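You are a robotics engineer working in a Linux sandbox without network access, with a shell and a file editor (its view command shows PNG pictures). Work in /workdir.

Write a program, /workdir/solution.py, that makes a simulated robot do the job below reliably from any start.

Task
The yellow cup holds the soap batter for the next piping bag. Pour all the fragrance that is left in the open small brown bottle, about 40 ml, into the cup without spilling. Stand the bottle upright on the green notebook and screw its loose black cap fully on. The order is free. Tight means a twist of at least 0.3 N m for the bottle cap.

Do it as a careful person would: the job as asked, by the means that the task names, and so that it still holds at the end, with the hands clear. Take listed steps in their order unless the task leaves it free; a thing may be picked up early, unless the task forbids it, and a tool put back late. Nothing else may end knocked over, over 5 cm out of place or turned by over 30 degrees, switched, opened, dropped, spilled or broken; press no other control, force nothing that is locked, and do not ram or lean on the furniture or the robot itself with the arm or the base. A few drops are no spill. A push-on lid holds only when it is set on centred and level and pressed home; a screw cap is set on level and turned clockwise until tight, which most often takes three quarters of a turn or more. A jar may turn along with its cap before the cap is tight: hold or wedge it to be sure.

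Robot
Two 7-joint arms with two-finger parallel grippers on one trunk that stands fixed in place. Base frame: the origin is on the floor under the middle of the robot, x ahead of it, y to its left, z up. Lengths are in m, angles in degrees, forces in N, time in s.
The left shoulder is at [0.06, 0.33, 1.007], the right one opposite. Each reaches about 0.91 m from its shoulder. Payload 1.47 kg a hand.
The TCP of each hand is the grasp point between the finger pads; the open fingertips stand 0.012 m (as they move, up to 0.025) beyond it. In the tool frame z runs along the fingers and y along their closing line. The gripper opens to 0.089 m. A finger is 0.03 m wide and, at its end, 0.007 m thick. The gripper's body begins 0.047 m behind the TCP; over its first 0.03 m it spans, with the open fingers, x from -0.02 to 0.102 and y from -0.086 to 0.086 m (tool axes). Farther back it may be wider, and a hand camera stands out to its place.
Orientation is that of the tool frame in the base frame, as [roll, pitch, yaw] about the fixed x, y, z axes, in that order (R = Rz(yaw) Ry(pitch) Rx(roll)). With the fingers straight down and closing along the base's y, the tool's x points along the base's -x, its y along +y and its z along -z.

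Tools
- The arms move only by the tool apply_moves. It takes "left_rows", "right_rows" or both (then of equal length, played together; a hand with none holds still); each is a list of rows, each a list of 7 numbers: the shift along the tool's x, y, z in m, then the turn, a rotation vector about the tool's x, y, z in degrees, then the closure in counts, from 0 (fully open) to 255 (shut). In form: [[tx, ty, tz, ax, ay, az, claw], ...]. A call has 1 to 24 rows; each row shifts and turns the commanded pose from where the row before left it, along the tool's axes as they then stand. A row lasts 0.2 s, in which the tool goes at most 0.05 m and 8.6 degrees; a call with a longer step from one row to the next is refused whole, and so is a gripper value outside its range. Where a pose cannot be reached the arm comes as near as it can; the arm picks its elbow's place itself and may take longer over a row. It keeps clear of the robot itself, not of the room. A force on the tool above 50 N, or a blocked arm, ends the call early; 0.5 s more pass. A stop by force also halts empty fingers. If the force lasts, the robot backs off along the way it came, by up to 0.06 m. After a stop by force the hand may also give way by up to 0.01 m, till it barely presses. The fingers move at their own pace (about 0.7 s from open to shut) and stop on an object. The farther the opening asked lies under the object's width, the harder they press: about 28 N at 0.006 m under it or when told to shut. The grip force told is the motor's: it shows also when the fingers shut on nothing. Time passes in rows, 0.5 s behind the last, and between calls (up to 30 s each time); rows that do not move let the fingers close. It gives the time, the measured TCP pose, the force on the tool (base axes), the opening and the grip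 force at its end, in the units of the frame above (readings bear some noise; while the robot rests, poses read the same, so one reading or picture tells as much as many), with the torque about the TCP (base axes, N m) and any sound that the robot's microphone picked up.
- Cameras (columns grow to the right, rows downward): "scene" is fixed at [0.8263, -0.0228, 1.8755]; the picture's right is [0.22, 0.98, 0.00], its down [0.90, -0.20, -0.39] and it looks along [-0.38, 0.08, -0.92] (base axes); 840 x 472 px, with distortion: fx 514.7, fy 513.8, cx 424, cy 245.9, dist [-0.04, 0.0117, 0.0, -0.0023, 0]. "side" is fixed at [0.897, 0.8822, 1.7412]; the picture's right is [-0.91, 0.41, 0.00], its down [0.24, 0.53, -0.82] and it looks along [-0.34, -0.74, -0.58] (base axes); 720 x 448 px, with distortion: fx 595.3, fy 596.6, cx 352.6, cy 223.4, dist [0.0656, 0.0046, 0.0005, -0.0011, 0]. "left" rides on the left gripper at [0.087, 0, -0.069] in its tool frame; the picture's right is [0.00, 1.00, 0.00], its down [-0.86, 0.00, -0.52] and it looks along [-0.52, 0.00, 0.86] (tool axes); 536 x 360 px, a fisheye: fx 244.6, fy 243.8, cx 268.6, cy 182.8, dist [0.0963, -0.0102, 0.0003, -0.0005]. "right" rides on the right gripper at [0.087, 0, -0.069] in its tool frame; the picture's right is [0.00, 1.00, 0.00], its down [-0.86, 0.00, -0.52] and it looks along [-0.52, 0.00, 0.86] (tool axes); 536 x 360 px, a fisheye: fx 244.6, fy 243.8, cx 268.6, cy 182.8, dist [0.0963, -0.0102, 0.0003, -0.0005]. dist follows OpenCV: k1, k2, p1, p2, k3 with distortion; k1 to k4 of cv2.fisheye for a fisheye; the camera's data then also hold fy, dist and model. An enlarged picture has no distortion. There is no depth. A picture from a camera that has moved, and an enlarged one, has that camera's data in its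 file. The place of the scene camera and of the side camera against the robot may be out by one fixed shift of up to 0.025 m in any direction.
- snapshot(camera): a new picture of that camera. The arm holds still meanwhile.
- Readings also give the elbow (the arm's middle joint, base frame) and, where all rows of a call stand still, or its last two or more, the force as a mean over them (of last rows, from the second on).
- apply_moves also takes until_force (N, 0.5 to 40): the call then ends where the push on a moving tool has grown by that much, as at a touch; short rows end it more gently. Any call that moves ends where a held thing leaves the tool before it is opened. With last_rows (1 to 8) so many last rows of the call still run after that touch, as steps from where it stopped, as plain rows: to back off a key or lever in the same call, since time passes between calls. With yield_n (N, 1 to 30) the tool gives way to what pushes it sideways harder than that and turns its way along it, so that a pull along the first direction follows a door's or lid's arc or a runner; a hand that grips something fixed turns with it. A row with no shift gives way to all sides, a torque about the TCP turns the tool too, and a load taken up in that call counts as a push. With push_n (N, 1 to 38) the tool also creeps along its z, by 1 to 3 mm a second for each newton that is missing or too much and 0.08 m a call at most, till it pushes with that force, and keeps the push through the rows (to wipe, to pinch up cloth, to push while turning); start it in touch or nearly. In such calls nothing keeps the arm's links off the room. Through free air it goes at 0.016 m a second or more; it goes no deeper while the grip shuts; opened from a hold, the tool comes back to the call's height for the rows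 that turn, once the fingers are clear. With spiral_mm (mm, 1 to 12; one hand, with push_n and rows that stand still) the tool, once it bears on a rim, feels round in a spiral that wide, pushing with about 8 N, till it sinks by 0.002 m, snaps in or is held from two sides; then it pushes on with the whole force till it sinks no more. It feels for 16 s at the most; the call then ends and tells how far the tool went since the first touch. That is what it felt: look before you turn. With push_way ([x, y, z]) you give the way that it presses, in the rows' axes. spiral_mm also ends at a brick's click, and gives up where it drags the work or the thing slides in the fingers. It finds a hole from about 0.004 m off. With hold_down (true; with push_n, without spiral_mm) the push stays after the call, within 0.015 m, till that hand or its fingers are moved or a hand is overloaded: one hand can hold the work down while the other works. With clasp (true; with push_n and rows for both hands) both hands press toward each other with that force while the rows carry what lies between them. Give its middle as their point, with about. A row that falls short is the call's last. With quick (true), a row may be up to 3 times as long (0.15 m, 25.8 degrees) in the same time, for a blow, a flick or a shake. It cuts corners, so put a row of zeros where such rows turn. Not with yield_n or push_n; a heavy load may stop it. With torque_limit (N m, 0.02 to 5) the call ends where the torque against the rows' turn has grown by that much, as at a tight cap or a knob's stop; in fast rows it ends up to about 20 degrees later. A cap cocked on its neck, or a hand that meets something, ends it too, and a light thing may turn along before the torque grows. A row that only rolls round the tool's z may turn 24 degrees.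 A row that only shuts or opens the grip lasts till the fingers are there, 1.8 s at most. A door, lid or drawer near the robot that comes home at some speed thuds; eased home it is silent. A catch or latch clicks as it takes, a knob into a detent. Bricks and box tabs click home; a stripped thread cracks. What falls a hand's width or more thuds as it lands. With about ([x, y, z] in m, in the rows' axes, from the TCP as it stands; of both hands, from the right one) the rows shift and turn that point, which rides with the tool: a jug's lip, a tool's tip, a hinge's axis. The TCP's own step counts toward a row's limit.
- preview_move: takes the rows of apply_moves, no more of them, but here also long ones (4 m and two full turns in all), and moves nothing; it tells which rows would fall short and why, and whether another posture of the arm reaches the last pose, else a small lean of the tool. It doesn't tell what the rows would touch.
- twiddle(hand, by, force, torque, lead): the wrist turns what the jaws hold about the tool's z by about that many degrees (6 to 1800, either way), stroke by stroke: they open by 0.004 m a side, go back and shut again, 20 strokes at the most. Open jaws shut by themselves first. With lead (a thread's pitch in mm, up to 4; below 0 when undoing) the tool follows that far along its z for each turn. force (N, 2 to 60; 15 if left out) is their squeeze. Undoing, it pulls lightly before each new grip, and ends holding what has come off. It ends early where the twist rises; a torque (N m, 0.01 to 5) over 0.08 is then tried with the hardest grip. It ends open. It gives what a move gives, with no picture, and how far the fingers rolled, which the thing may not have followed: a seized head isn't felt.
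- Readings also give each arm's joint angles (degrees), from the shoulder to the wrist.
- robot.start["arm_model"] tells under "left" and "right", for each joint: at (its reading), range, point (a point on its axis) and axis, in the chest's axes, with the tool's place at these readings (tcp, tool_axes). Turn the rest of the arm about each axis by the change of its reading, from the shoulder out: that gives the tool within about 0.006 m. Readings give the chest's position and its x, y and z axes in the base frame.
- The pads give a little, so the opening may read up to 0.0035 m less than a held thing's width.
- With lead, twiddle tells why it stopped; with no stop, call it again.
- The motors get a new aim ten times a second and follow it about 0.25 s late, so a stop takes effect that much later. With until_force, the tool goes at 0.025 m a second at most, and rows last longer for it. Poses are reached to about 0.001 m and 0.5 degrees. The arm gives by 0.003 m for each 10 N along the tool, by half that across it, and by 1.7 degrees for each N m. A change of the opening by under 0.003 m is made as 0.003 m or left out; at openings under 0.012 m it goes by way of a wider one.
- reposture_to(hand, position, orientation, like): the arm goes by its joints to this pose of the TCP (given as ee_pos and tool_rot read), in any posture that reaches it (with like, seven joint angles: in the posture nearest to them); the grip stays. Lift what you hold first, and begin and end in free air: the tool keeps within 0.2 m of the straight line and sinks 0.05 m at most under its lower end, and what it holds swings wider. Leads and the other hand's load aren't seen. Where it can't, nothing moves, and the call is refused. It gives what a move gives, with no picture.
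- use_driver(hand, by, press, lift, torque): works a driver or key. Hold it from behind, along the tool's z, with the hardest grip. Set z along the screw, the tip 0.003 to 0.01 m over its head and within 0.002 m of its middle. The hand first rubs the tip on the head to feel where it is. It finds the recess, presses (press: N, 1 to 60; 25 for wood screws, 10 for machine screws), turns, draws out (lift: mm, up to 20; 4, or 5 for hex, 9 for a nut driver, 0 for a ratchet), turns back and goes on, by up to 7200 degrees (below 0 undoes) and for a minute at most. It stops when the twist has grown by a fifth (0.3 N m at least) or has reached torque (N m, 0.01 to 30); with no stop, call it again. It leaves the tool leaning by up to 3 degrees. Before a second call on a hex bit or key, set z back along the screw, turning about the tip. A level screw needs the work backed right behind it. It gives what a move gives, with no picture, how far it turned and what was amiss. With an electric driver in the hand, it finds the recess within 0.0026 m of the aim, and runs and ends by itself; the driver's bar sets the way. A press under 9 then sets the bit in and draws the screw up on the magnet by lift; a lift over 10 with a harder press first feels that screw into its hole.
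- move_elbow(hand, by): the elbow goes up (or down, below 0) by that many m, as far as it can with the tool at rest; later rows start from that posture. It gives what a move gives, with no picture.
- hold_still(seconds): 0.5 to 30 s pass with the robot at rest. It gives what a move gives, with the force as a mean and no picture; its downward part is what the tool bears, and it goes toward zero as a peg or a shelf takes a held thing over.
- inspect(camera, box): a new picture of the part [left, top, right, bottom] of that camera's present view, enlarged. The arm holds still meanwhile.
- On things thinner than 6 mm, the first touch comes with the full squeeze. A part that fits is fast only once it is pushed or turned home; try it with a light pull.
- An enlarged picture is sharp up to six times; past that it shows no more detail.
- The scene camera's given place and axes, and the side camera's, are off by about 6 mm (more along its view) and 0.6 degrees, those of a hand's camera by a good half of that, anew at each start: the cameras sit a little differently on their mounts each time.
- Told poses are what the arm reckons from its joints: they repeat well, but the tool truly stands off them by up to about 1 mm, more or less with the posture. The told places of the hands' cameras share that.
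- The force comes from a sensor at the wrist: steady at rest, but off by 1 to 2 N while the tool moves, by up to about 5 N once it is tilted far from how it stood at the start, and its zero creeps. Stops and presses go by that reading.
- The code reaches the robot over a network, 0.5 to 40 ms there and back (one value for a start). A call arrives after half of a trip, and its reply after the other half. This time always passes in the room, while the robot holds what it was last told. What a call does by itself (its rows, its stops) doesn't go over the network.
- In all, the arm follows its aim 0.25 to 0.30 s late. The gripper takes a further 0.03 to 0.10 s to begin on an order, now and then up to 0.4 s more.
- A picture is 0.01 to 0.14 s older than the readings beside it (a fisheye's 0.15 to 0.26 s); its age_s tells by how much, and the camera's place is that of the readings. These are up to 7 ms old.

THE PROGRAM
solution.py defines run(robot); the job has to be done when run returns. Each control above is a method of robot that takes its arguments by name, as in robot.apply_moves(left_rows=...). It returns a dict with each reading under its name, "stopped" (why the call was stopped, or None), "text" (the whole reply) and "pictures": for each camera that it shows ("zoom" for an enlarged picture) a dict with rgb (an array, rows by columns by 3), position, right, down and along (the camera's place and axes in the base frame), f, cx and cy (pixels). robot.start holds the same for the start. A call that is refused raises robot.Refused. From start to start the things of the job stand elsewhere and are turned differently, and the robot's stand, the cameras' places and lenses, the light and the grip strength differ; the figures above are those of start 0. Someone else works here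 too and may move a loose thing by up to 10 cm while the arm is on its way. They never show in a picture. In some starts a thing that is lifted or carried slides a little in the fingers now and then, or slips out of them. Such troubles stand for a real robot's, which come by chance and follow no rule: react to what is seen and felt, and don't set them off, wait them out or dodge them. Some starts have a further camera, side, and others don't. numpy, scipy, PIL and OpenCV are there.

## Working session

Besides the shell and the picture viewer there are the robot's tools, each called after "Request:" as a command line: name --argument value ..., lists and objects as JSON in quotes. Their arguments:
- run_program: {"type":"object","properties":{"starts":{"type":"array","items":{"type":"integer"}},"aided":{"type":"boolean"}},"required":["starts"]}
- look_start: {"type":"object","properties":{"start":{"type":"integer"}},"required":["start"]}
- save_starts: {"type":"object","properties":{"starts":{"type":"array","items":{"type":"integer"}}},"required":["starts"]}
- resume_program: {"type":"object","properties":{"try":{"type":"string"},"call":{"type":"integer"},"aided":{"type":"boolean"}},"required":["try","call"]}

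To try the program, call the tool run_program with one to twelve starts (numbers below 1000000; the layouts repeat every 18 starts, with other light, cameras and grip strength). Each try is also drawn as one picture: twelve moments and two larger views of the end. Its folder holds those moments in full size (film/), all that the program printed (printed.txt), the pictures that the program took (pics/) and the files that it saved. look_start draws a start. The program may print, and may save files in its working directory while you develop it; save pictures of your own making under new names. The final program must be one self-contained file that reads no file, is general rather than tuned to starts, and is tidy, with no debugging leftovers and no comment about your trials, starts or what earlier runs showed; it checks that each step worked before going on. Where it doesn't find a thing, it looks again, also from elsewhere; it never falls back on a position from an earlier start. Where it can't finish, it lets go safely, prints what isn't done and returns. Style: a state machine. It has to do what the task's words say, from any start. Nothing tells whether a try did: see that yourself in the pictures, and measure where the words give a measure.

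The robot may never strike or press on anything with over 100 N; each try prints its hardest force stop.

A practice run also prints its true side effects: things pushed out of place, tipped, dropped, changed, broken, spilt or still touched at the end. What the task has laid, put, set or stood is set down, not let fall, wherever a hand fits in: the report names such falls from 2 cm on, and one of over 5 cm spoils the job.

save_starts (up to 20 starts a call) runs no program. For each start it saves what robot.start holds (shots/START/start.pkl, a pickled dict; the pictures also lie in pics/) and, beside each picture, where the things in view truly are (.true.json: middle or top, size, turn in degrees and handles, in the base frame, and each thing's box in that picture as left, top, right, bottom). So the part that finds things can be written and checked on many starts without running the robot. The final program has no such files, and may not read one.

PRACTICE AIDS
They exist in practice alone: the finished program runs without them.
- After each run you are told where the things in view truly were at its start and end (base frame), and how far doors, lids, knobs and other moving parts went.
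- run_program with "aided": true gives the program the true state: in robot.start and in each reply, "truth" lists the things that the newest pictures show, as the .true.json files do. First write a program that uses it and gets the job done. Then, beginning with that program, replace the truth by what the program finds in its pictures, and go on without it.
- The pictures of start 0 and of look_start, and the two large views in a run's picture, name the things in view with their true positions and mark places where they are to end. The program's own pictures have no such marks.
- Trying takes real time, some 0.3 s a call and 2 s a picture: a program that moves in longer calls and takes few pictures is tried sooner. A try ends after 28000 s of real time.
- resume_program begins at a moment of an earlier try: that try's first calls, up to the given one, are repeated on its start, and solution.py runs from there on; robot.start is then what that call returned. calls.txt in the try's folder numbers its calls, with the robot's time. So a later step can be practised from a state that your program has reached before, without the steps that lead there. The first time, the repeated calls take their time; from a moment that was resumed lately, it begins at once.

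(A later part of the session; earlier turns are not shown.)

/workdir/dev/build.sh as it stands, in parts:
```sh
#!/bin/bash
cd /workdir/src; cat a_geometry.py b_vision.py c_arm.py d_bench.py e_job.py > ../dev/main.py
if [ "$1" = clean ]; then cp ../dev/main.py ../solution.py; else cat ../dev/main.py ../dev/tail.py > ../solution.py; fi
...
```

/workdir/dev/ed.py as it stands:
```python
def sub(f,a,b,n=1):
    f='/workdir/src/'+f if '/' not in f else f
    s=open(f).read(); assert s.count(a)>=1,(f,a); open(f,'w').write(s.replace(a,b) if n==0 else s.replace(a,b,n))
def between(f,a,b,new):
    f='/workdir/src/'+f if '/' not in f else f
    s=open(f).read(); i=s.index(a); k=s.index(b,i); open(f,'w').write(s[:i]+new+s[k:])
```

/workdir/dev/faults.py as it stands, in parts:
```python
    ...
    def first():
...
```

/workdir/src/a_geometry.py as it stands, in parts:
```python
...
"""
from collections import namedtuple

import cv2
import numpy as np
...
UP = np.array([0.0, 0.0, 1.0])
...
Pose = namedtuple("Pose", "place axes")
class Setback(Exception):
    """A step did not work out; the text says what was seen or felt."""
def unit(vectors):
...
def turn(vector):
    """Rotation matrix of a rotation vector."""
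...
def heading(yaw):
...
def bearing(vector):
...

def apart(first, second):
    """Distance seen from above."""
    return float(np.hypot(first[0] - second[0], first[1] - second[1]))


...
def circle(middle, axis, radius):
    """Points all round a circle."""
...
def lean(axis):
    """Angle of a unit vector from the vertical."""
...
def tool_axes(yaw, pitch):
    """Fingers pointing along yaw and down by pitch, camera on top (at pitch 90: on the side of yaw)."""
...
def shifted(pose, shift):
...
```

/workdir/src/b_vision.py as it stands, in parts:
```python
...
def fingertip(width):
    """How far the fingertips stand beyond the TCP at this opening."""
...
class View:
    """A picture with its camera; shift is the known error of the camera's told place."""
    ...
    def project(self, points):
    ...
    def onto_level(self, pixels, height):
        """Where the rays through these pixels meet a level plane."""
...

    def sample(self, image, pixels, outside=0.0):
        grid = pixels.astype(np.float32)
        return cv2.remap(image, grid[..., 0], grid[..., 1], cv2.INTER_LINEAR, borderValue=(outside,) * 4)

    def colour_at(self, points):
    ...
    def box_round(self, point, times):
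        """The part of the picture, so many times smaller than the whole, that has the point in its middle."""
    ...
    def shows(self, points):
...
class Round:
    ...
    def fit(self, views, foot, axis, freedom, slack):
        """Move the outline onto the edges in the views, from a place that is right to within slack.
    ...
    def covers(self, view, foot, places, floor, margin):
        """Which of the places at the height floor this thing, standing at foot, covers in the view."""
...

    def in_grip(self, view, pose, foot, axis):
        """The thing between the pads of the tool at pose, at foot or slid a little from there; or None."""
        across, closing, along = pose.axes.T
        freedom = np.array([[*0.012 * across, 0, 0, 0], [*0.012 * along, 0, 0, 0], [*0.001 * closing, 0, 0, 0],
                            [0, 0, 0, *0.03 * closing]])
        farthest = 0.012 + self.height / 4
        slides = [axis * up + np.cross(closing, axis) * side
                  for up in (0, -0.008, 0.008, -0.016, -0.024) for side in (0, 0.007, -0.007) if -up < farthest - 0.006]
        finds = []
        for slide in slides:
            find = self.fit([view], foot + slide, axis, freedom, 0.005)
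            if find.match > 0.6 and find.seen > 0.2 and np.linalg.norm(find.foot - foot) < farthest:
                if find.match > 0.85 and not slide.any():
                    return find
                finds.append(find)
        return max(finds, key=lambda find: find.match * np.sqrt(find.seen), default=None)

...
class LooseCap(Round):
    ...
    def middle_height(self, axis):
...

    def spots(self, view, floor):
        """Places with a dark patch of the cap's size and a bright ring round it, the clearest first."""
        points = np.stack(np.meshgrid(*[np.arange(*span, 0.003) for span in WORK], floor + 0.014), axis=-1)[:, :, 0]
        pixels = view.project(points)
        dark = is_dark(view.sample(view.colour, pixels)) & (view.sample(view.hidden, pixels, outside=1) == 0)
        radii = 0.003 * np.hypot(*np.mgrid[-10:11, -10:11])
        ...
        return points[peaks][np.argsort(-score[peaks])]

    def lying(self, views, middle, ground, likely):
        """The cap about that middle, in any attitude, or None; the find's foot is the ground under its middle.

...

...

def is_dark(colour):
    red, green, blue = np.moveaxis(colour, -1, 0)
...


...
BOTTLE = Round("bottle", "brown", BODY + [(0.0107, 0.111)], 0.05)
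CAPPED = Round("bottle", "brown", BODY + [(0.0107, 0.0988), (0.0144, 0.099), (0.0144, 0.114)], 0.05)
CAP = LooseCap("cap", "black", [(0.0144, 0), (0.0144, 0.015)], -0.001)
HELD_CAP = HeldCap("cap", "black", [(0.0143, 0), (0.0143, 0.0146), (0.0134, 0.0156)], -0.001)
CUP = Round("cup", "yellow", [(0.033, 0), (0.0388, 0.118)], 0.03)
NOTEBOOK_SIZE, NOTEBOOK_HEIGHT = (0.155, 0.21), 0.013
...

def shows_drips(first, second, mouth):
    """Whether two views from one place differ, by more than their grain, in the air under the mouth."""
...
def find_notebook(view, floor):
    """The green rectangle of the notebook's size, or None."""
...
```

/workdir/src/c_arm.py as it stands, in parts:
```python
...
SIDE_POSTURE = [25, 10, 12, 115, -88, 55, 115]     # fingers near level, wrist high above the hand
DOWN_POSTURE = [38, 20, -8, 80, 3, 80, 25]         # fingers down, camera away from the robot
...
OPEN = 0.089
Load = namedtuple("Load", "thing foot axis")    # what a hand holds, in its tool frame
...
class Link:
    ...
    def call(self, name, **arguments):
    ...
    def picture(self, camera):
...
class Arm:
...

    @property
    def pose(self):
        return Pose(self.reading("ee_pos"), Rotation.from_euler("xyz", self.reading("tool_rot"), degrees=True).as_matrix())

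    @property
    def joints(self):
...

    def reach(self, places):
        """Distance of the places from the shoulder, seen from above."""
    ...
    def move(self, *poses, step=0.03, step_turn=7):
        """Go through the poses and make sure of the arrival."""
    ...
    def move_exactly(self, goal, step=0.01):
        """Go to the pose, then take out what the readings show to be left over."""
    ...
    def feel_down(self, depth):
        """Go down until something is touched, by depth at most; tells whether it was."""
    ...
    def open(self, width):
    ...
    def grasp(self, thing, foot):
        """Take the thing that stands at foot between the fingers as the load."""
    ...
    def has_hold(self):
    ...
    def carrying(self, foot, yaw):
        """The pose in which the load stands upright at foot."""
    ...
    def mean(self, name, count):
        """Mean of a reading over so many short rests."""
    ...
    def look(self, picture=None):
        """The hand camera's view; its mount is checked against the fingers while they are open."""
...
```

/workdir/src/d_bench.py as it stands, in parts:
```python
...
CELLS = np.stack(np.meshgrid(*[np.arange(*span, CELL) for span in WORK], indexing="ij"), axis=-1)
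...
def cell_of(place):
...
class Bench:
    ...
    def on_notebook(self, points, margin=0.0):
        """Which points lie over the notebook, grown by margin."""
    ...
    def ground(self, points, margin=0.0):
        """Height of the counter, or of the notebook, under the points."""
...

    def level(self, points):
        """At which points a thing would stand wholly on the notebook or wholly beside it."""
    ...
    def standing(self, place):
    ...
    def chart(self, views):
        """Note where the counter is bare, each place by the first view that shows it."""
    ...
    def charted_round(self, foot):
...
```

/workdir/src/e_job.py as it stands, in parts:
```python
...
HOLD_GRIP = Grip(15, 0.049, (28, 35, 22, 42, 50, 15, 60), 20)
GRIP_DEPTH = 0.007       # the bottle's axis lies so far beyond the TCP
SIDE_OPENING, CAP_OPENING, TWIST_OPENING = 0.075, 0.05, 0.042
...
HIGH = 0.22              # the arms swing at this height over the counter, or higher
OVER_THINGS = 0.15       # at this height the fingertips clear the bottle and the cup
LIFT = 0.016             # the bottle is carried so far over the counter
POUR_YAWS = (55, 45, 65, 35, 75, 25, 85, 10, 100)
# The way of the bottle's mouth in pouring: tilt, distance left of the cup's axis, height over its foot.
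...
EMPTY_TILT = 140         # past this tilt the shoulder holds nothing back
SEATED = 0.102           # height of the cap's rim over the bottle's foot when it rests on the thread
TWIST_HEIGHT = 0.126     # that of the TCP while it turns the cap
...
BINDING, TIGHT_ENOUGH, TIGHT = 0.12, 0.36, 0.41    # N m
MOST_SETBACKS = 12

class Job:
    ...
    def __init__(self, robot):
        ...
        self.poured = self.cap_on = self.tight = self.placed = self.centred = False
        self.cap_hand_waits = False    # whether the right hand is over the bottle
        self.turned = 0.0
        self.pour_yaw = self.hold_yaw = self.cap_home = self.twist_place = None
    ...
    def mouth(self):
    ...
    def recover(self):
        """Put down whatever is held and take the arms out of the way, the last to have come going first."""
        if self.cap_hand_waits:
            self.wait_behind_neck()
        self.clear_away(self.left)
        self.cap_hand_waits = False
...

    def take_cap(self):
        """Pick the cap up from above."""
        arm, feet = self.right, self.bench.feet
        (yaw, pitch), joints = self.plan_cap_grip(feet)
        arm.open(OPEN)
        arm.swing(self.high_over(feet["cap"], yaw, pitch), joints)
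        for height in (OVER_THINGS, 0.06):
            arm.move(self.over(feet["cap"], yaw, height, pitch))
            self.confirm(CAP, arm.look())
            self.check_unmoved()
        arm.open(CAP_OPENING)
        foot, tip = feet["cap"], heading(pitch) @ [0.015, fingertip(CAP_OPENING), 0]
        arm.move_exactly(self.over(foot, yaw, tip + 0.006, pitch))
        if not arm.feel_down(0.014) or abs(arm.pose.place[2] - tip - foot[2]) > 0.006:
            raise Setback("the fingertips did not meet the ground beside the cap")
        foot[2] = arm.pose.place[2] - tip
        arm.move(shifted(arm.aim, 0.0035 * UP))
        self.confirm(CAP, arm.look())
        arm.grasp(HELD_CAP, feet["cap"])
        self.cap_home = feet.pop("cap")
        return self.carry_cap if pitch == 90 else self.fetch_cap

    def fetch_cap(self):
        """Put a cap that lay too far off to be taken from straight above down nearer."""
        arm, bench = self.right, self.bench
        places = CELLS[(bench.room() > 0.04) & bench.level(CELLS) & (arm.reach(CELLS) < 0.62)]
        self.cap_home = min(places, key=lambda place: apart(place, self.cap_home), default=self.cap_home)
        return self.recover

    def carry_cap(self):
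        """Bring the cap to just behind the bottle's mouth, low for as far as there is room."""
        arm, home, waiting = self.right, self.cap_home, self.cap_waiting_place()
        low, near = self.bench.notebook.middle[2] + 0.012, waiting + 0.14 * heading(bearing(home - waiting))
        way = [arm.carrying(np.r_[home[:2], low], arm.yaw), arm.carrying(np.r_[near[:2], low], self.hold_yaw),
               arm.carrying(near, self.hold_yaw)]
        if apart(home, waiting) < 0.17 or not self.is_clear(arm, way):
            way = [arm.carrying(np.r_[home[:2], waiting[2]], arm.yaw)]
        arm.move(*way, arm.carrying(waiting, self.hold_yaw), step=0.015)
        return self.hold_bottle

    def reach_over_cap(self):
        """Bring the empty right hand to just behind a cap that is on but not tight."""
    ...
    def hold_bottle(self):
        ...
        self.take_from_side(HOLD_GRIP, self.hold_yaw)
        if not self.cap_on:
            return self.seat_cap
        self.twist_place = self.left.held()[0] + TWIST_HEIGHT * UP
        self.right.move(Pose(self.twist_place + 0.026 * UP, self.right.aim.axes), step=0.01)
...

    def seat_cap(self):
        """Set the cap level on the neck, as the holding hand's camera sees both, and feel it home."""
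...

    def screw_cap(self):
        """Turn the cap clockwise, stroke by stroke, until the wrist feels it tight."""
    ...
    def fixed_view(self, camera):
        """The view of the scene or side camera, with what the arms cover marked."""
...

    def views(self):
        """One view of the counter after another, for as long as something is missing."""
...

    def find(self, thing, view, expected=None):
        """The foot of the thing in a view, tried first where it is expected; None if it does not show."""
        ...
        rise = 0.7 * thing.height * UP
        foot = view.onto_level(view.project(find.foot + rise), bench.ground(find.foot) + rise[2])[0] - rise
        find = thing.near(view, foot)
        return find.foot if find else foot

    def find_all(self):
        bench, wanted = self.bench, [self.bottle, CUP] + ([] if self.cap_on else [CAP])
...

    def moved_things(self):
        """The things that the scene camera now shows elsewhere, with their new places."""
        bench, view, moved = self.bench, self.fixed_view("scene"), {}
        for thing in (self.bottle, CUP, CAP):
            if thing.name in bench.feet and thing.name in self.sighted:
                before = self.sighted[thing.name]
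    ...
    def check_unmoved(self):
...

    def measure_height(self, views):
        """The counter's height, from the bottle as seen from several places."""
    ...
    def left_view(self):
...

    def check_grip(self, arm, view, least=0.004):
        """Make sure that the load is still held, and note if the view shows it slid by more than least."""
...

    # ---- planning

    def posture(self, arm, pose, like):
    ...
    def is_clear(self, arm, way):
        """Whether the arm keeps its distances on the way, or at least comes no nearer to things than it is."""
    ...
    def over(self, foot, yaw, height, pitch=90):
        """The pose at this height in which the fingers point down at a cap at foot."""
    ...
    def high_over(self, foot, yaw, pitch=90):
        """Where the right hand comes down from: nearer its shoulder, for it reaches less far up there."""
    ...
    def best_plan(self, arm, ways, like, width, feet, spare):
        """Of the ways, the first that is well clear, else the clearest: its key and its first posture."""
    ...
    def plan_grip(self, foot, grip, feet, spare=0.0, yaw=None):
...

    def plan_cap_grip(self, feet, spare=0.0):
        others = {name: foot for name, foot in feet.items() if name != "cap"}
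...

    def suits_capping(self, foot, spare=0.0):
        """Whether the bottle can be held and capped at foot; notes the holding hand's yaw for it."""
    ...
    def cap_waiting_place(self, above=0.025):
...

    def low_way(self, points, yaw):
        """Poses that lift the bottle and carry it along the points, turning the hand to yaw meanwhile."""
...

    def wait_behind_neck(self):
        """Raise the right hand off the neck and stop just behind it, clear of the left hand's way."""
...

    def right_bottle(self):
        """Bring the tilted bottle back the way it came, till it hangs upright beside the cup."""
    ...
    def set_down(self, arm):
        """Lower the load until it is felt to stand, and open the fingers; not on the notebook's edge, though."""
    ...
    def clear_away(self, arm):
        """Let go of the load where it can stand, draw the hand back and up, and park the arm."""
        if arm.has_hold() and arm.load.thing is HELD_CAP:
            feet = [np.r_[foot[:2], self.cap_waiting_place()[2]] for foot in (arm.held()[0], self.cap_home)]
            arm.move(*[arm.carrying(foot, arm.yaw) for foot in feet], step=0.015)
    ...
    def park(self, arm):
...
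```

View /workdir/m0.png

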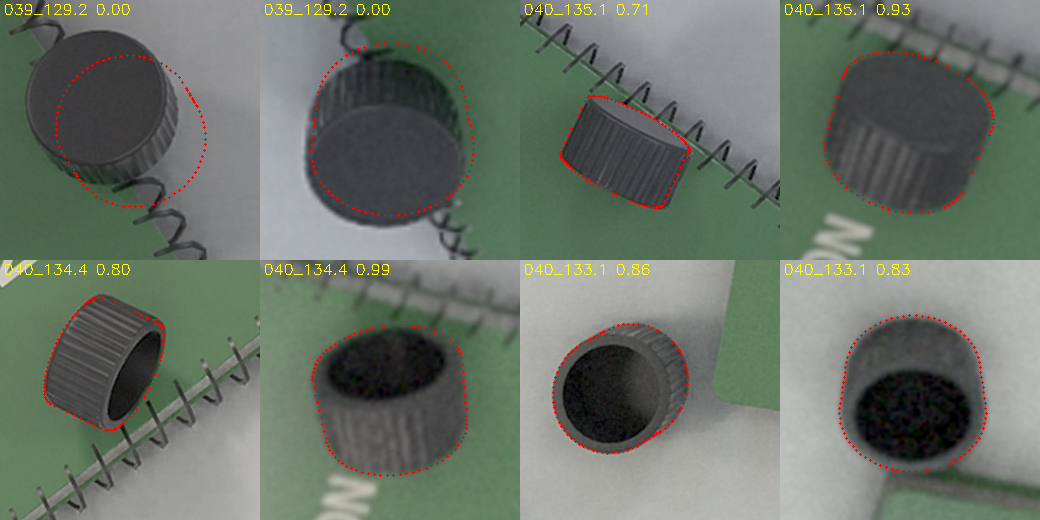

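```bash
cd /workdir/dev; python - <<'EOF'
from ed import *
f='b_vision.py'
between(f,"    def lying(self","def is_dark",'''    def lying(self, views, middle, floors, likely):
        """The cap about that middle, in any attitude and on any of the floors; None if it is not there.

        The last view is measured; the others tell apart attitudes that look alike in it. Where it shows
        neither face well, the axis gets the sense of likely. The find's foot is the floor under the middle.
        """
        *others, view = views
        best, most = None, 0.65
        for floor, (tilt, yaw) in product(floors, self.ATTITUDES):
            find = self.resting(view, middle, turn(tilt * heading(yaw)) @ UP, floor, swivel=0.5)
            matches = [self.resting(other, self.middle(find), find.axis, floor).match for other in others]
            askew = min(abs(lean(find.axis) - level) for level in (0, 90, 180))    # it must then lean on something
            score = np.mean([find.match, *matches]) - 0.08 * min(askew / 20, 1)
            if score > most and find.seen > 0.5 and is_dark(view.colour_at(self.middle(find))):
                best, most = find, score
        if best is None:
            return None
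        facing = best.axis @ unit(view.eye - self.middle(best))
        axis = np.copysign(1, facing if abs(facing) > 0.25 else best.axis @ likely) * best.axis
        if abs(facing) > 0.25 and self.is_opening(view, self.middle(best) + axis * self.height / 2, axis):
            axis = -axis
        return best._replace(axis=np.sign(axis[2]) * UP if abs(axis[2]) > 0.95 else axis)

    def resting(self, view, middle, axis, floor, swivel=0.01):
        """A fit on the floor, from about that middle, that may turn the axis by about swivel (rad)."""
        across = unit(np.cross(view.axes[:2], middle - view.eye))
        freedom = np.block([[0.02 * across, np.zeros((2, 3))], [np.zeros((3, 3)), swivel * np.eye(3)]])
        middle = view.along_sight(middle, floor + self.middle_height(axis))
        for slack in (0.008, 0.003):
            find = self.fit([view], middle - axis * self.height / 2, axis, freedom, slack)
            axis = find.axis
            middle = view.along_sight(find.foot + axis * self.height / 2, floor + self.middle_height(axis))
        return find._replace(foot=np.r_[middle[:2], floor])

    def is_opening(self, view, middle, axis):
        """Whether that face is darker within than along its rim."""
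        within, rim = (view.colour_at(circle(middle, axis, radius)).mean(axis=1) for radius in (0.008, 0.0128))
        return np.percentile(within, 25) < 0.04 + 0.35 * np.median(rim)


''')
sub(f,'''    def spots(self''','''    def middle(self, find):
        return find.foot + self.middle_height(find.axis) * UP

    def spots(self''')
sub(f,'''    def sample(self''','''    def along_sight(self, point, height):
        """The point at this height that is seen in the same direction as the given one."""
        return self.eye + (point - self.eye) * (height - self.eye[2]) / min(point[2] - self.eye[2], -1e-3)

    def sample(self''')
sub(f,'''def shows_drips(''','''def shows_cap_on(view, foot):
    """Whether the view has the cap's plain grey top, not brown glass and a hole, where the bottle ends."""
    disc = np.vstack([circle(foot + (CAPPED.height + 0.002) * UP, UP, radius) for radius in (0.003, 0.006, 0.009)])
    colours = view.colour_at(disc)
    red, green, _ = colours.T
    return np.mean(is_dark(colours) & (red < 1.15 * green + 0.01) & (green > 0.08)) > 0.8


def shows_drips(''')
sub(f,'''    def in_grip(self, view, pose''','''    def in_grip(self, views, pose''')
sub(f,"find = self.fit([view], foot + slide, axis, freedom, 0.005)","find = self.fit(views, foot + slide, axis, freedom, 0.005)")
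sub(f,"up in (0, -0.008, 0.008, -0.016, -0.024) for side in (0, 0.007, -0.007) if -up < farthest - 0.006]","up in (0, -0.006, 0.006, -0.012, -0.018, -0.024) for side in (0, 0.007, -0.007) if -up < farthest]")
sub(f,"farthest = 0.012 + self.height / 4","farthest = 0.013 + self.height / 4")
sub('a_geometry.py',"from collections import namedtuple\n","from collections import namedtuple\nfrom itertools import product\n")
sub('a_geometry.py','''def apart(''','''def wrapped(angle):
    return (angle + 180) % 360 - 180


def apart(''')
sub('d_bench.py','''    def level(self''','''    def grounds(self, place):
        """The heights at which a thing may lie there: both, where it is near the notebook's edge."""
        return {float(self.ground(place, margin)) for margin in (-0.025, 0.025)}

    def level(self''')
f='c_arm.py'
sub(f,'''    def reach(self''','''    @property
    def pitch(self):
        return float(np.degrees(np.arctan2(-self.aim.axes[2, 2], self.aim.axes[2, 0])))

    def reach(self''')
f='e_job.py'
sub(f,"GRIP_DEPTH =","""# A grip on the loose cap from above; aside is how far, along its yaw, the pads' middle lies off the cap's.
CapGrip = namedtuple("CapGrip", "yaw pitch aside")
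PITCH_RANGE = (30, 122)  # how far the hand can lean close to the counter
GRIP_DEPTH =""")
sub(f,"POUR_YAWS =","""CAP_LIFT = 0.016         # and the cap so far over the notebook
POUR_YAWS =""")
sub(f,"MOST_SETBACKS = 12","MOST_SETBACKS = 16")
sub(f,'''        self.cap_hand_waits = False    # whether the right hand is over the bottle
''','''        self.cap_hand_waits = False    # whether the right hand is at the bottle
        self.cap_axis = UP             # from the loose cap's opening to its top
''')
sub(f,'''        if self.cap_hand_waits:
            self.wait_behind_neck()
''','''        if self.cap_hand_waits and not self.cap_hand_is_low():
            self.wait_behind_neck()
''')
between(f,"    def take_cap(self)","    def reach_over_cap",'''    def take_cap(self):
        """Come down over the cap, see how it lies, and pick it up."""
        arm, foot, views = self.right, self.bench.feet["cap"], []
        grip, joints = self.plan_cap_grip(self.bench.feet)
        first, *stops, _ = self.cap_approach(foot, grip)
        arm.open(OPEN)
        arm.swing(first, joints)
        for stop in stops[:2]:
            arm.move(stop)
            views.append(arm.look())
            self.check_unmoved()
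        self.confirm_cap(views)
        arm.open(CAP_OPENING)
        arm.move(self.cap_approach(self.bench.feet["cap"], grip)[-2])
        self.close_on_cap(grip)
        plain = self.cap_axis[2] == 1 and grip.pitch == 90 and not grip.aside
        return self.carry_cap if plain else self.shift_cap

    def shift_cap(self):
        """Put an awkwardly lying cap down where there is room, turned as far toward upright as the hand leans."""
        arm, bench = self.right, self.bench
        middle = arm.load.foot + CAP.middle_height(self.cap_axis) * arm.load.axis
        pitch = self.release_pitch(CapGrip(arm.yaw, arm.pitch, middle[0] * (abs(middle[0]) > 0.008)))
        held, axis = arm.aim, arm.aim.axes.T @ self.cap_axis
        up = tool_axes(0, pitch).T @ UP
        lowest = max(0.015, *(middle - [[side, 0, fingertip(arm.width)] for side in (-0.015, 0.015)]) @ up)
        arm.load = Load(HELD_CAP, middle - lowest * up, up)
        lifted = shifted(held, (bench.notebook.middle[2] + CAP_LIFT - self.cap_home[2]) * UP)
        places = CELLS[(bench.room() > 0.05) & bench.level(CELLS) & (arm.reach(CELLS) < 0.6)]
        places = sorted(map(bench.standing, places), key=lambda place: apart(place, self.cap_home))
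        for place, swing in product(places[:200:20], (0, 30, -30, 60, -60, 90, -90, 130, -130)):
            yaw = arm.yaw + swing
            there = Pose(np.r_[place[:2], lifted.place[2]], tool_axes(yaw, arm.pitch))
            way = [lifted, there, arm.carrying(place + 0.02 * UP, yaw)]
            if self.is_clear(arm, way):
                arm.move(*way, step=0.015, step_turn=5)
                self.set_down(arm)
                axis = arm.aim.axes @ axis
                self.cap_axis = UP if lean(axis) < 50 else -UP if lean(axis) > 120 else unit(axis * [1, 1, 0])
                return self.recover
        raise Setback("there is no room to put the cap down")

    def carry_cap(self):
        """Bring the cap low round to the bottle's far side, where it waits for the left hand to take hold.

        Where there is no room for that, it waits behind the bottle's mouth.
        """
        arm, bench, home = self.right, self.bench, self.cap_home
        bottle, room, low = bench.feet["bottle"], bench.room(), bench.notebook.middle[2] + CAP_LIFT
        lifted, behind_neck = arm.carrying(np.r_[home[:2], low], arm.yaw), self.cap_waiting_place()
        start = np.clip(wrapped(bearing(home - bottle) - self.hold_yaw), -75, 75)
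        for angle, distance in product((20, 0, 35, -20), (0.13, 0.115, 0.145, 0.16)):
            arc = np.array([bottle + distance * heading(self.hold_yaw + on) for on in np.linspace(start, angle, 5)])
            place = bench.standing(arc[-1])
            way = [lifted] + [arm.carrying(np.r_[point[:2], low], self.hold_yaw) for point in arc]
            way.append(arm.carrying(place + CAP_LIFT * UP, self.hold_yaw))
            if bench.level(place) and room[cell_of(arc)].min() > 0.035 and self.is_clear(arm, way + self.rise()[:1]):
                arm.move(*way, step=0.015)
                self.cap_home = place
                if self.plan_grip(bottle, HOLD_GRIP, bench.feet, yaw=self.hold_yaw) is None:
                    self.wait_behind_neck()
                return self.hold_bottle
        near = behind_neck + 0.14 * heading(bearing(home - behind_neck))
        way = [lifted, arm.carrying(np.r_[near[:2], low], self.hold_yaw), arm.carrying(near, self.hold_yaw)]
        if apart(home, behind_neck) < 0.17 or not self.is_clear(arm, way):
            way = [arm.carrying(np.r_[home[:2], behind_neck[2]], arm.yaw)]
        arm.move(*way, arm.carrying(behind_neck, self.hold_yaw), step=0.015)
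        return self.hold_bottle

''')
between(f,"        if not self.cap_on:\n            return self.seat_cap","        self.twist_place = self.left.held()",'''        if not self.cap_on:
            return self.renew_cap_grip if self.cap_hand_is_low() else self.seat_cap
''')
between(f,"    def seat_cap(self)","    def screw_cap",'''    def renew_cap_grip(self):
        """Put the waiting cap down and take it anew if it has slid in the pads."""
        arm, load = self.right, self.right.load
        if not self.check_grip(arm, arm.look(), least=0.003) or arm.load is not load:
            self.set_down(arm)
            self.close_on_cap(CapGrip(self.hold_yaw, 90, 0))
        return self.seat_cap

    def seat_cap(self):
        """Set the cap level on the neck, as the hands' cameras see both, and feel it home."""
        arm = self.right
        for _ in range(3):
            self.wait_behind_neck(0.008)
            view = self.left_view()
            self.check_grip(self.left, view, least=0.0)
            self.check_grip(arm, view, arm.look(self.link.picture(arm.hand)), least=0.0)
            foot, axis = self.left.held()
            if lean(axis) > 4:
                raise Setback("the bottle leans in the holding hand")
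            if arm.load.foot[2] - CAP.height > fingertip(arm.width) - 0.004 or abs(arm.load.foot[0]) > 0.011:
                raise Setback("the cap has slid to the very edge of the pads")
            arm.move(arm.carrying(self.cap_waiting_place(OVER_MOUTH), self.hold_yaw), step=0.01)
            arm.move_exactly(arm.carrying(foot + (BOTTLE.height + OVER_MOUTH) * UP, self.hold_yaw))
            if arm.feel_down(OVER_MOUTH + 0.017) and arm.held()[0][2] - foot[2] > SEATED + 0.003:
                self.link.call("apply_moves", right_rows=[[0, 0, 0, 0, 0, 0, 255]] * 5, push_n=8, spiral_mm=5)
                arm.aim = arm.pose
            if not arm.has_hold():
                raise Setback("the cap has left the fingers")
            if abs(arm.held()[0][2] - foot[2] - SEATED) < 0.004 and apart(arm.held()[0], foot) < 0.007:
                middle = arm.aim.place + arm.aim.axes @ (arm.load.foot * [1, 0, 1])
                self.twist_place = np.r_[middle[:2], foot[2] + TWIST_HEIGHT]
                self.cap_on, self.turned = True, 0.0
                arm.open(TWIST_OPENING)
                return self.screw_cap
        raise Setback("the cap does not go down over the neck")

''')
sub(f,"SEATED =","OVER_MOUTH = 0.018       # the cap passes so far over the mouth: more than it can slide in the pads\nSEATED =")
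between(f,"    def views(self)","    def find(self",'''    def enlarged(self, view, point):
        """A new view, enlarged, of what a camera that has not moved shows round the point."""
        reply = self.link.call("inspect", camera=view.camera, box=view.box_round(point, 4))
        return View(view.camera, reply["pictures"]["zoom"], view.shift, view.white)

    def views(self):
        """One view of the counter after another, for as long as something is missing."""
        for camera in self.shifts:
            yield self.fixed_view(camera)
        for arm, across in ((self.left, 0.25), (self.right, 0.25), (self.left, 0.0), (self.right, 0.0)):
            place = np.array([0.52, arm.side * across, self.bench.height + HIGH + 0.03])
            pose = Pose(place, tool_axes(arm.side * 35, 40))
            arm.swing(pose, self.posture(arm, pose, SIDE_POSTURE))
            yield arm.look()
            self.park(arm)

''')
sub(f,'''        foot = view.onto_level(view.project(find.foot + rise), bench.ground(find.foot) + rise[2])[0] - rise
''','''        foot = view.along_sight(find.foot + rise, bench.ground(find.foot) + rise[2]) - rise
''')
between(f,"    def find_all(self)","    def moved_things",'''    def find_cap(self, view):
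        """Look closely at what may be the loose cap, and failing that at the bottle's top."""
        bench, bottle = self.bench, self.bench.feet["bottle"]
        spots = [spot for spot in CAP.spots(view, bench.height)
                 if spot[0] > bench.edge - 0.01 and not BOTTLE.covers(view, bottle, spot, spot[2], -0.004)]
        for spot in spots[:4]:
            find = CAP.lying([self.enlarged(view, spot)], spot, bench.grounds(spot), self.cap_axis)
            if find:
                bench.feet["cap"] = find.foot
                return
        self.cap_on = self.poured and shows_cap_on(self.enlarged(view, bottle + BOTTLE.height * UP), bottle)

    def find_all(self):
        bench, wanted, views = self.bench, (self.bottle, CUP), []
        bench.feet, bench.notebook, self.cap_on = {}, None, self.tight
        for view in self.views():
            views.append(view)
            bench.notebook = bench.notebook or find_notebook(view, bench.height)
            for thing in wanted:
                foot = None if thing.name in bench.feet else self.find(thing, view)
                if foot is not None:
                    bench.feet[thing.name] = foot
            bench.chart(views)
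            if "bottle" in bench.feet and "cap" not in bench.feet and not self.cap_on:
                self.find_cap(view)
                bench.chart(views)
            if len(views) == 1:
                self.sighted = dict(bench.feet)
            found = [*bench.feet, bench.notebook and "notebook", self.cap_on and "cap"]
            missing = [name for name in ("bottle", "cup", "cap", "notebook") if name not in found]
            if not missing and (self.poured or bench.charted_round(bench.feet["cup"])):
                break
        for arm in (self.left, self.right):
            self.park(arm)
        if missing:
            raise Setback("nowhere to be seen: " + ", ".join(missing))

''')
sub(f,"        for thing in (self.bottle, CUP, CAP):\n            if thing.name in bench.feet and","        for thing in (self.bottle, CUP) if self.poured else (BOTTLE, CUP, CAP):\n            if thing.name in bench.feet and")
sub(f,"    def measure_height(",'''    def confirm_cap(self, views):
        """Take the loose cap's exact place from the right camera's views, and make sure of how it lies."""
        bench, expected, planned = self.bench, self.bench.feet["cap"], self.cap_axis
        spots = [spot for spot in CAP.spots(views[0], expected[2]) if apart(spot, expected) < 0.03]
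        middle = spots[0] if spots else expected + CAP.middle_height(planned) * UP
        find = CAP.lying(views, middle, bench.grounds(middle), planned)
        if find is None:
            raise Setback("the cap is not where it was seen")
        bench.feet["cap"], self.cap_axis = find.foot, find.axis
        if find.axis @ planned < np.cos(np.radians(15)):
            raise Setback(f"the cap lies otherwise than expected, tilted by {lean(find.axis):.0f} degrees")

    def measure_height(''')
between(f,"    def check_grip(","    # ---- planning",'''    def check_grip(self, arm, *views, least=0.004):
        """Make sure that the load is still held, and note a slide of more than least; tells whether it shows."""
        if not arm.has_hold():
            raise Setback(f"the {arm.load.thing.name} has slipped out of the {arm.hand} hand")
        thing, pose, (foot, axis) = arm.load.thing, arm.pose, arm.held()
        find = thing.in_grip(views, pose, foot, axis)
        if find and np.linalg.norm(find.foot - foot + (find.axis - axis) * thing.height) > least:
            axis = find.axis if find.axis @ axis < np.cos(np.radians(3)) else axis
            top = find.foot + find.axis * thing.height
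            arm.load = Load(thing, pose.axes.T @ (top - axis * thing.height - pose.place), pose.axes.T @ axis)
        return find is not None

    def cap_hand_is_low(self):
        return apart(self.right.aim.place, self.bench.feet["bottle"]) > 0.08

''')
between(f,"    def plan_cap_grip(","    def suits_capping",'''    def cap_approach(self, foot, grip):
        """The stops on the way down to the cap; the camera leans no further than upright while it looks."""
        foot, looking = foot + grip.aside * heading(grip.yaw), min(grip.pitch, 90)
        return [self.high_over(foot, grip.yaw, looking),
                *[self.over(foot, grip.yaw, height, looking) for height in (OVER_THINGS, 0.06)],
                *[self.over(foot, grip.yaw, height, grip.pitch) for height in (0.055, 0.038)]]

    def release_pitch(self, grip):
        """The pitch at which a cap so gripped is put down: such that it ends upright, or at least on its side."""
        tilt = lean(self.cap_axis) * (1 if self.cap_axis @ heading(grip.yaw) > -0.1 else -1)
        pitch = np.clip(grip.pitch - tilt, *PITCH_RANGE)
        enough = 100 if abs(tilt) > 125 else 35
        return pitch if abs(tilt - grip.pitch + pitch) < enough and not grip.aside else grip.pitch

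    def cap_grips(self, foot):
        """The grips across the cap that keep the pads off the notebook's edge, the best first."""
        upright, flat, outward = self.cap_axis[2] == 1, abs(self.cap_axis[2]) == 1, self.right.outward(foot)
        swings = np.array([0, *np.outer(range(20, 180, 20), [1, -1]).flat])
        grips = []
        for pitch in (90, 78, 66) if upright else (105, 120, 90, 58, 78, 66):
            best = outward - 60 if pitch > 90 else self.hold_yaw if pitch == 90 else outward
            yaws = best + swings if flat else bearing(self.cap_axis) + np.array([0, 180])
            grips += [CapGrip(yaw, pitch, aside) for aside in (0, 0.011, -0.011) for yaw in yaws]
        grips.sort(key=lambda grip: (self.release_pitch(grip) == grip.pitch, grip.aside != 0))
        if not flat or foot[2] > self.bench.height + NOTEBOOK_HEIGHT / 2:
            return grips
        pads = np.array(list(product((-0.015, 0.015), (-0.033, 0, 0.033), [0])))
        return [grip for grip in grips if not self.bench.on_notebook(
            foot + (pads + [grip.aside, 0, 0]) @ turn(grip.yaw * UP).T, 0.005).any()]

    def plan_cap_grip(self, feet, spare=0.0):
        others = {name: foot for name, foot in feet.items() if name != "cap"}
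        ways = {grip: self.cap_approach(feet["cap"], grip) for grip in self.cap_grips(feet["cap"])}
        return self.best_plan(self.right, ways, DOWN_POSTURE, OPEN, others, spare)

''')
sub(f,'''    def low_way(''','''    def rise(self, above=0.025):
        """The way of the cap from where it waits low to behind the bottle's mouth."""
        place = self.cap_waiting_place(above)
        return [self.right.carrying(place + back * heading(self.hold_yaw), self.hold_yaw) for back in (0.025, 0)]

    def low_way(''')
between(f,"    def wait_behind_neck(","    def right_bottle",'''    def close_on_cap(self, grip):
        """Feel for the ground beside the cap with the open fingertips, and shut them just over it."""
        arm, foot, axis = self.right, self.bench.feet["cap"], self.cap_axis
        tip = np.abs(heading(grip.pitch)) @ [0.015, fingertip(CAP_OPENING), 0]
        touching = self.over(foot + grip.aside * heading(grip.yaw), grip.yaw, tip, grip.pitch)
        arm.move_exactly(shifted(touching, (NOTEBOOK_HEIGHT + 0.005) * UP))
        touched = arm.feel_down(NOTEBOOK_HEIGHT + 0.013)
        above = arm.pose.place[2] - touching.place[2]
        if not touched or above > (0.006 if abs(axis[2]) == 1 else 0.016):
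            raise Setback("the fingertips did not meet the ground beside the cap")
        arm.move(shifted(arm.aim, 0.0035 * UP))
        find = CAP.resting(arm.look(), foot + CAP.middle_height(axis) * UP, axis, foot[2] + above * (above < 0.006))
        if find.match < 0.5:
            raise Setback("the cap is not between the fingers")
        arm.grasp(HELD_CAP, find.foot)
        self.cap_home = self.bench.feet.pop("cap")

    def wait_behind_neck(self, above=0.025):
        """Bring the right hand up to just behind the neck, clear of the left hand's way."""
        arm, waiting = self.right, self.cap_waiting_place()
        if not arm.has_hold():
            arm.open(max(arm.width, TWIST_OPENING))
        elif self.cap_hand_is_low():
            return arm.move(*self.rise(above), step=0.015)
        pose = arm.carrying(waiting, self.hold_yaw) if arm.load else self.over(waiting, self.hold_yaw, 0.015)
        raised = shifted(arm.aim, max(pose.place[2] - arm.aim.place[2], 0) * UP)
        return arm.move(raised, pose, shifted(pose, (above - 0.025) * UP), step=0.01)

''')
sub(f,'''        if arm.has_hold() and arm.load.thing is HELD_CAP:
''','''        if arm.has_hold() and arm.load.thing is HELD_CAP and apart(arm.held()[0], self.cap_home) > 0.03:
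''')
EOF
./build.sh; grep -n "def set_down" -A14 ../src/e_job.py; grep -n "def clear_away" -A24 ../src/e_job.py
```

```text
1692 ../dev/main.py
702:    def set_down(self, arm):
703-        """Lower the load until it is felt to stand, and open the fingers; not on the notebook's edge, though."""
704-        bench, thing, foot = self.bench, arm.load.thing, arm.held()[0]
705-        if not bench.level(foot):
706-            foot[:2] = min(CELLS[bench.level(CELLS) & (bench.room() > 0.02)], key=lambda place: apart(place, foot))
707-            arm.move(arm.carrying(foot, arm.yaw), step=0.014)
708-        arm.move(arm.carrying(np.r_[foot[:2], min(foot[2], bench.ground(foot) + 0.015)], arm.yaw), step=0.01)
709-        if not arm.feel_down(arm.aim.place[2] - bench.ground(foot) - 0.015):
710-            raise Setback(f"the {thing.name} meets no ground")
711-        bench.feet[thing.name] = bench.standing(arm.held()[0])
712-        arm.open(CAP_OPENING if thing is HELD_CAP else SIDE_OPENING)
713-
714-    def grasp_cap(self, swing):
715-        """Shut the right hand, turned by swing from the holding hand's yaw, on the cap that sits on the neck."""
716-        arm = self.right
729:    def clear_away(self, arm):
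730-        """Let go of the load where it can stand, draw the hand back and up, and park the arm."""
731-        if arm.has_hold() and arm.load.thing is HELD_CAP and apart(arm.held()[0], self.cap_home) > 0.03:
732-            feet = [np.r_[foot[:2], self.cap_waiting_place()[2]] for foot in (arm.held()[0], self.cap_home)]
733-            arm.move(*[arm.carrying(foot, arm.yaw) for foot in feet], step=0.015)
734-        if arm.has_hold():
735-            self.set_down(arm)
736-        pose, top = arm.aim, self.bench.height + HIGH
737-        if pose.place[2] < top - 0.02:
738-            from_side = pose.axes[2, 2] > -0.7
739-            if from_side and self.cap_hand_waits:
740-                way = self.approach(self.bench.feet["bottle"], self.hold_yaw, HOLD_GRIP)[::-1]
741-            else:
742-                high = shifted(pose, (top - pose.place[2]) * UP)
743-                inward = heading(arm.outward(pose.place)) * (0 if from_side else -0.06)
744-                way = [shifted(high, (OVER_THINGS + 0.005 - HIGH) * UP), shifted(high, inward)]
745-            arm.open(max(arm.width, SIDE_OPENING if from_side else TWIST_OPENING))
746-            arm.move(*[stop for stop in way if stop.place[2] > pose.place[2] + 0.01], step=0.02)
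747-        self.park(arm)
748-
749-    def park(self, arm):
750-        pose = Pose(np.array([0.36, arm.side * 0.5, self.bench.height + 0.3]), tool_axes(arm.side * 60, 30))
751-        if np.linalg.norm(arm.pose.place - pose.place) > 0.02:
752-            arm.swing(pose, self.posture(arm, pose, SIDE_POSTURE))
753-        arm.open(OPEN)
```

```bash
cd /workdir && ls && ls dev src && wc -l src/*.py && cat dev/build.sh && cat src/a_geometry.py
```

```text
dev
m0.png
m1.png
m2.png
pics
runs
shots
solution.py
src
src_v1
start0
summ.py
dev:
arm0.py
base.py
build.sh
c1.py
cal.py
cal2.py
caps.py
collect.py
e.py
ed.py
f1.py
fallback_030.py
faults.py
k1.py
lg.py
main.py
p1.py
p2.py
q1.py
q2.py
q3.py
q4.py
q5.py
q6.py
q7.py
sh.py
sheet.py
t1.py
t2.py
t3.py
t4.py
t5.py
t6.py
t7.py
t8.py
t9.py
tail.py
v1.py
v2.py
v3.py

src:
a_geometry.py
b_vision.py
c_arm.py
d_bench.py
e_job.py
   97 src/a_geometry.py
  457 src/b_vision.py
  255 src/c_arm.py
  126 src/d_bench.py
  757 src/e_job.py
 1692 total
#!/bin/bash
cd /workdir/src; cat a_geometry.py b_vision.py c_arm.py d_bench.py e_job.py > ../dev/main.py
if [ "$1" = clean ]; then cp ../dev/main.py ../solution.py; else cat ../dev/main.py ../dev/tail.py > ../solution.py; fi
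python -c "import ast;ast.parse(open('/workdir/solution.py').read())"; wc -l ../dev/main.py
"""Pour the fragrance into the yellow cup, screw the bottle's cap on and stand the bottle on the notebook.

The left hand takes the bottle from the side, pours, stands it on the notebook and holds it there while
the right hand screws the cap on from above. The job is a state machine (class Job); after a step that
finds it has not worked, the hands let go, the arms are parked and the things are looked for anew.
Lengths are in m, angles in degrees, and places in the base frame unless a name says "tool".
"""
from collections import namedtuple
from itertools import product

import cv2
import numpy as np
from scipy import ndimage
from scipy.sparse import coo_matrix
from scipy.sparse.csgraph import dijkstra
from scipy.spatial.transform import Rotation

# ---------------------------------------------------------------------------------------------- geometry

UP = np.array([0.0, 0.0, 1.0])
WORK = ((0.25, 0.95), (-0.6, 0.65))    # the span of x and of y in which things are looked for
Pose = namedtuple("Pose", "place axes")


class Setback(Exception):
    """A step did not work out; the text says what was seen or felt."""


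def unit(vectors):
    return vectors / np.maximum(np.linalg.norm(vectors, axis=-1, keepdims=True), 1e-12)


def turn(vector):
    """Rotation matrix of a rotation vector."""
    return Rotation.from_rotvec(np.asarray(vector, float), degrees=True).as_matrix()


def turn_between(first, second):
    """Rotation vector, in the axes of first, that takes first to second."""
    return Rotation.from_matrix(first.T @ second).as_rotvec(degrees=True)


def heading(yaw):
    return np.array([np.cos(np.radians(yaw)), np.sin(np.radians(yaw)), 0.0])


def bearing(vector):
    return float(np.degrees(np.arctan2(vector[1], vector[0])))


def wrapped(angle):
    return (angle + 180) % 360 - 180


def apart(first, second):
    """Distance seen from above."""
    return float(np.hypot(first[0] - second[0], first[1] - second[1]))


def from_segment(points, start, end):
    """Distance of the points from a segment, seen from above."""
    points, way = points[..., :2] - start[:2], (end - start)[:2]
    share = np.clip(points @ way / max(way @ way, 1e-9), 0, 1)
    return np.linalg.norm(points - share[..., None] * way, axis=-1)


def circle(middle, axis, radius):
    """Points all round a circle."""
    first = unit(np.cross(axis, np.eye(3)[np.argmin(np.abs(axis))]))
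    return middle + radius * Rotation.from_rotvec(np.outer(np.arange(0, 360, 10), axis), degrees=True).apply(first)


def lean(axis):
    """Angle of a unit vector from the vertical."""
    return float(np.degrees(np.arccos(np.clip(axis[2], -1, 1))))


def tool_axes(yaw, pitch):
    """Fingers pointing along yaw and down by pitch, camera on top (at pitch 90: on the side of yaw)."""
    return turn(yaw * UP) @ turn([0, pitch, 0]) @ np.array([[0.0, 0, 1], [0, -1, 0], [1, 0, 0]])


def shifted(pose, shift):
    return Pose(pose.place + shift, pose.axes)


def steps_along(poses, step, step_turn):
    """The poses after the first, with more put in so that no step is longer than given."""
    way = []
    for start, end in zip(poses, poses[1:]):
        shift, twist = end.place - start.place, turn_between(start.axes, end.axes)
        count = int(np.ceil(max(np.linalg.norm(shift) / step, np.linalg.norm(twist) / step_turn, 1e-6)))
        way += [Pose(start.place + shift * i / count, start.axes @ turn(twist * i / count))
                for i in range(1, count + 1)]
    return way
```

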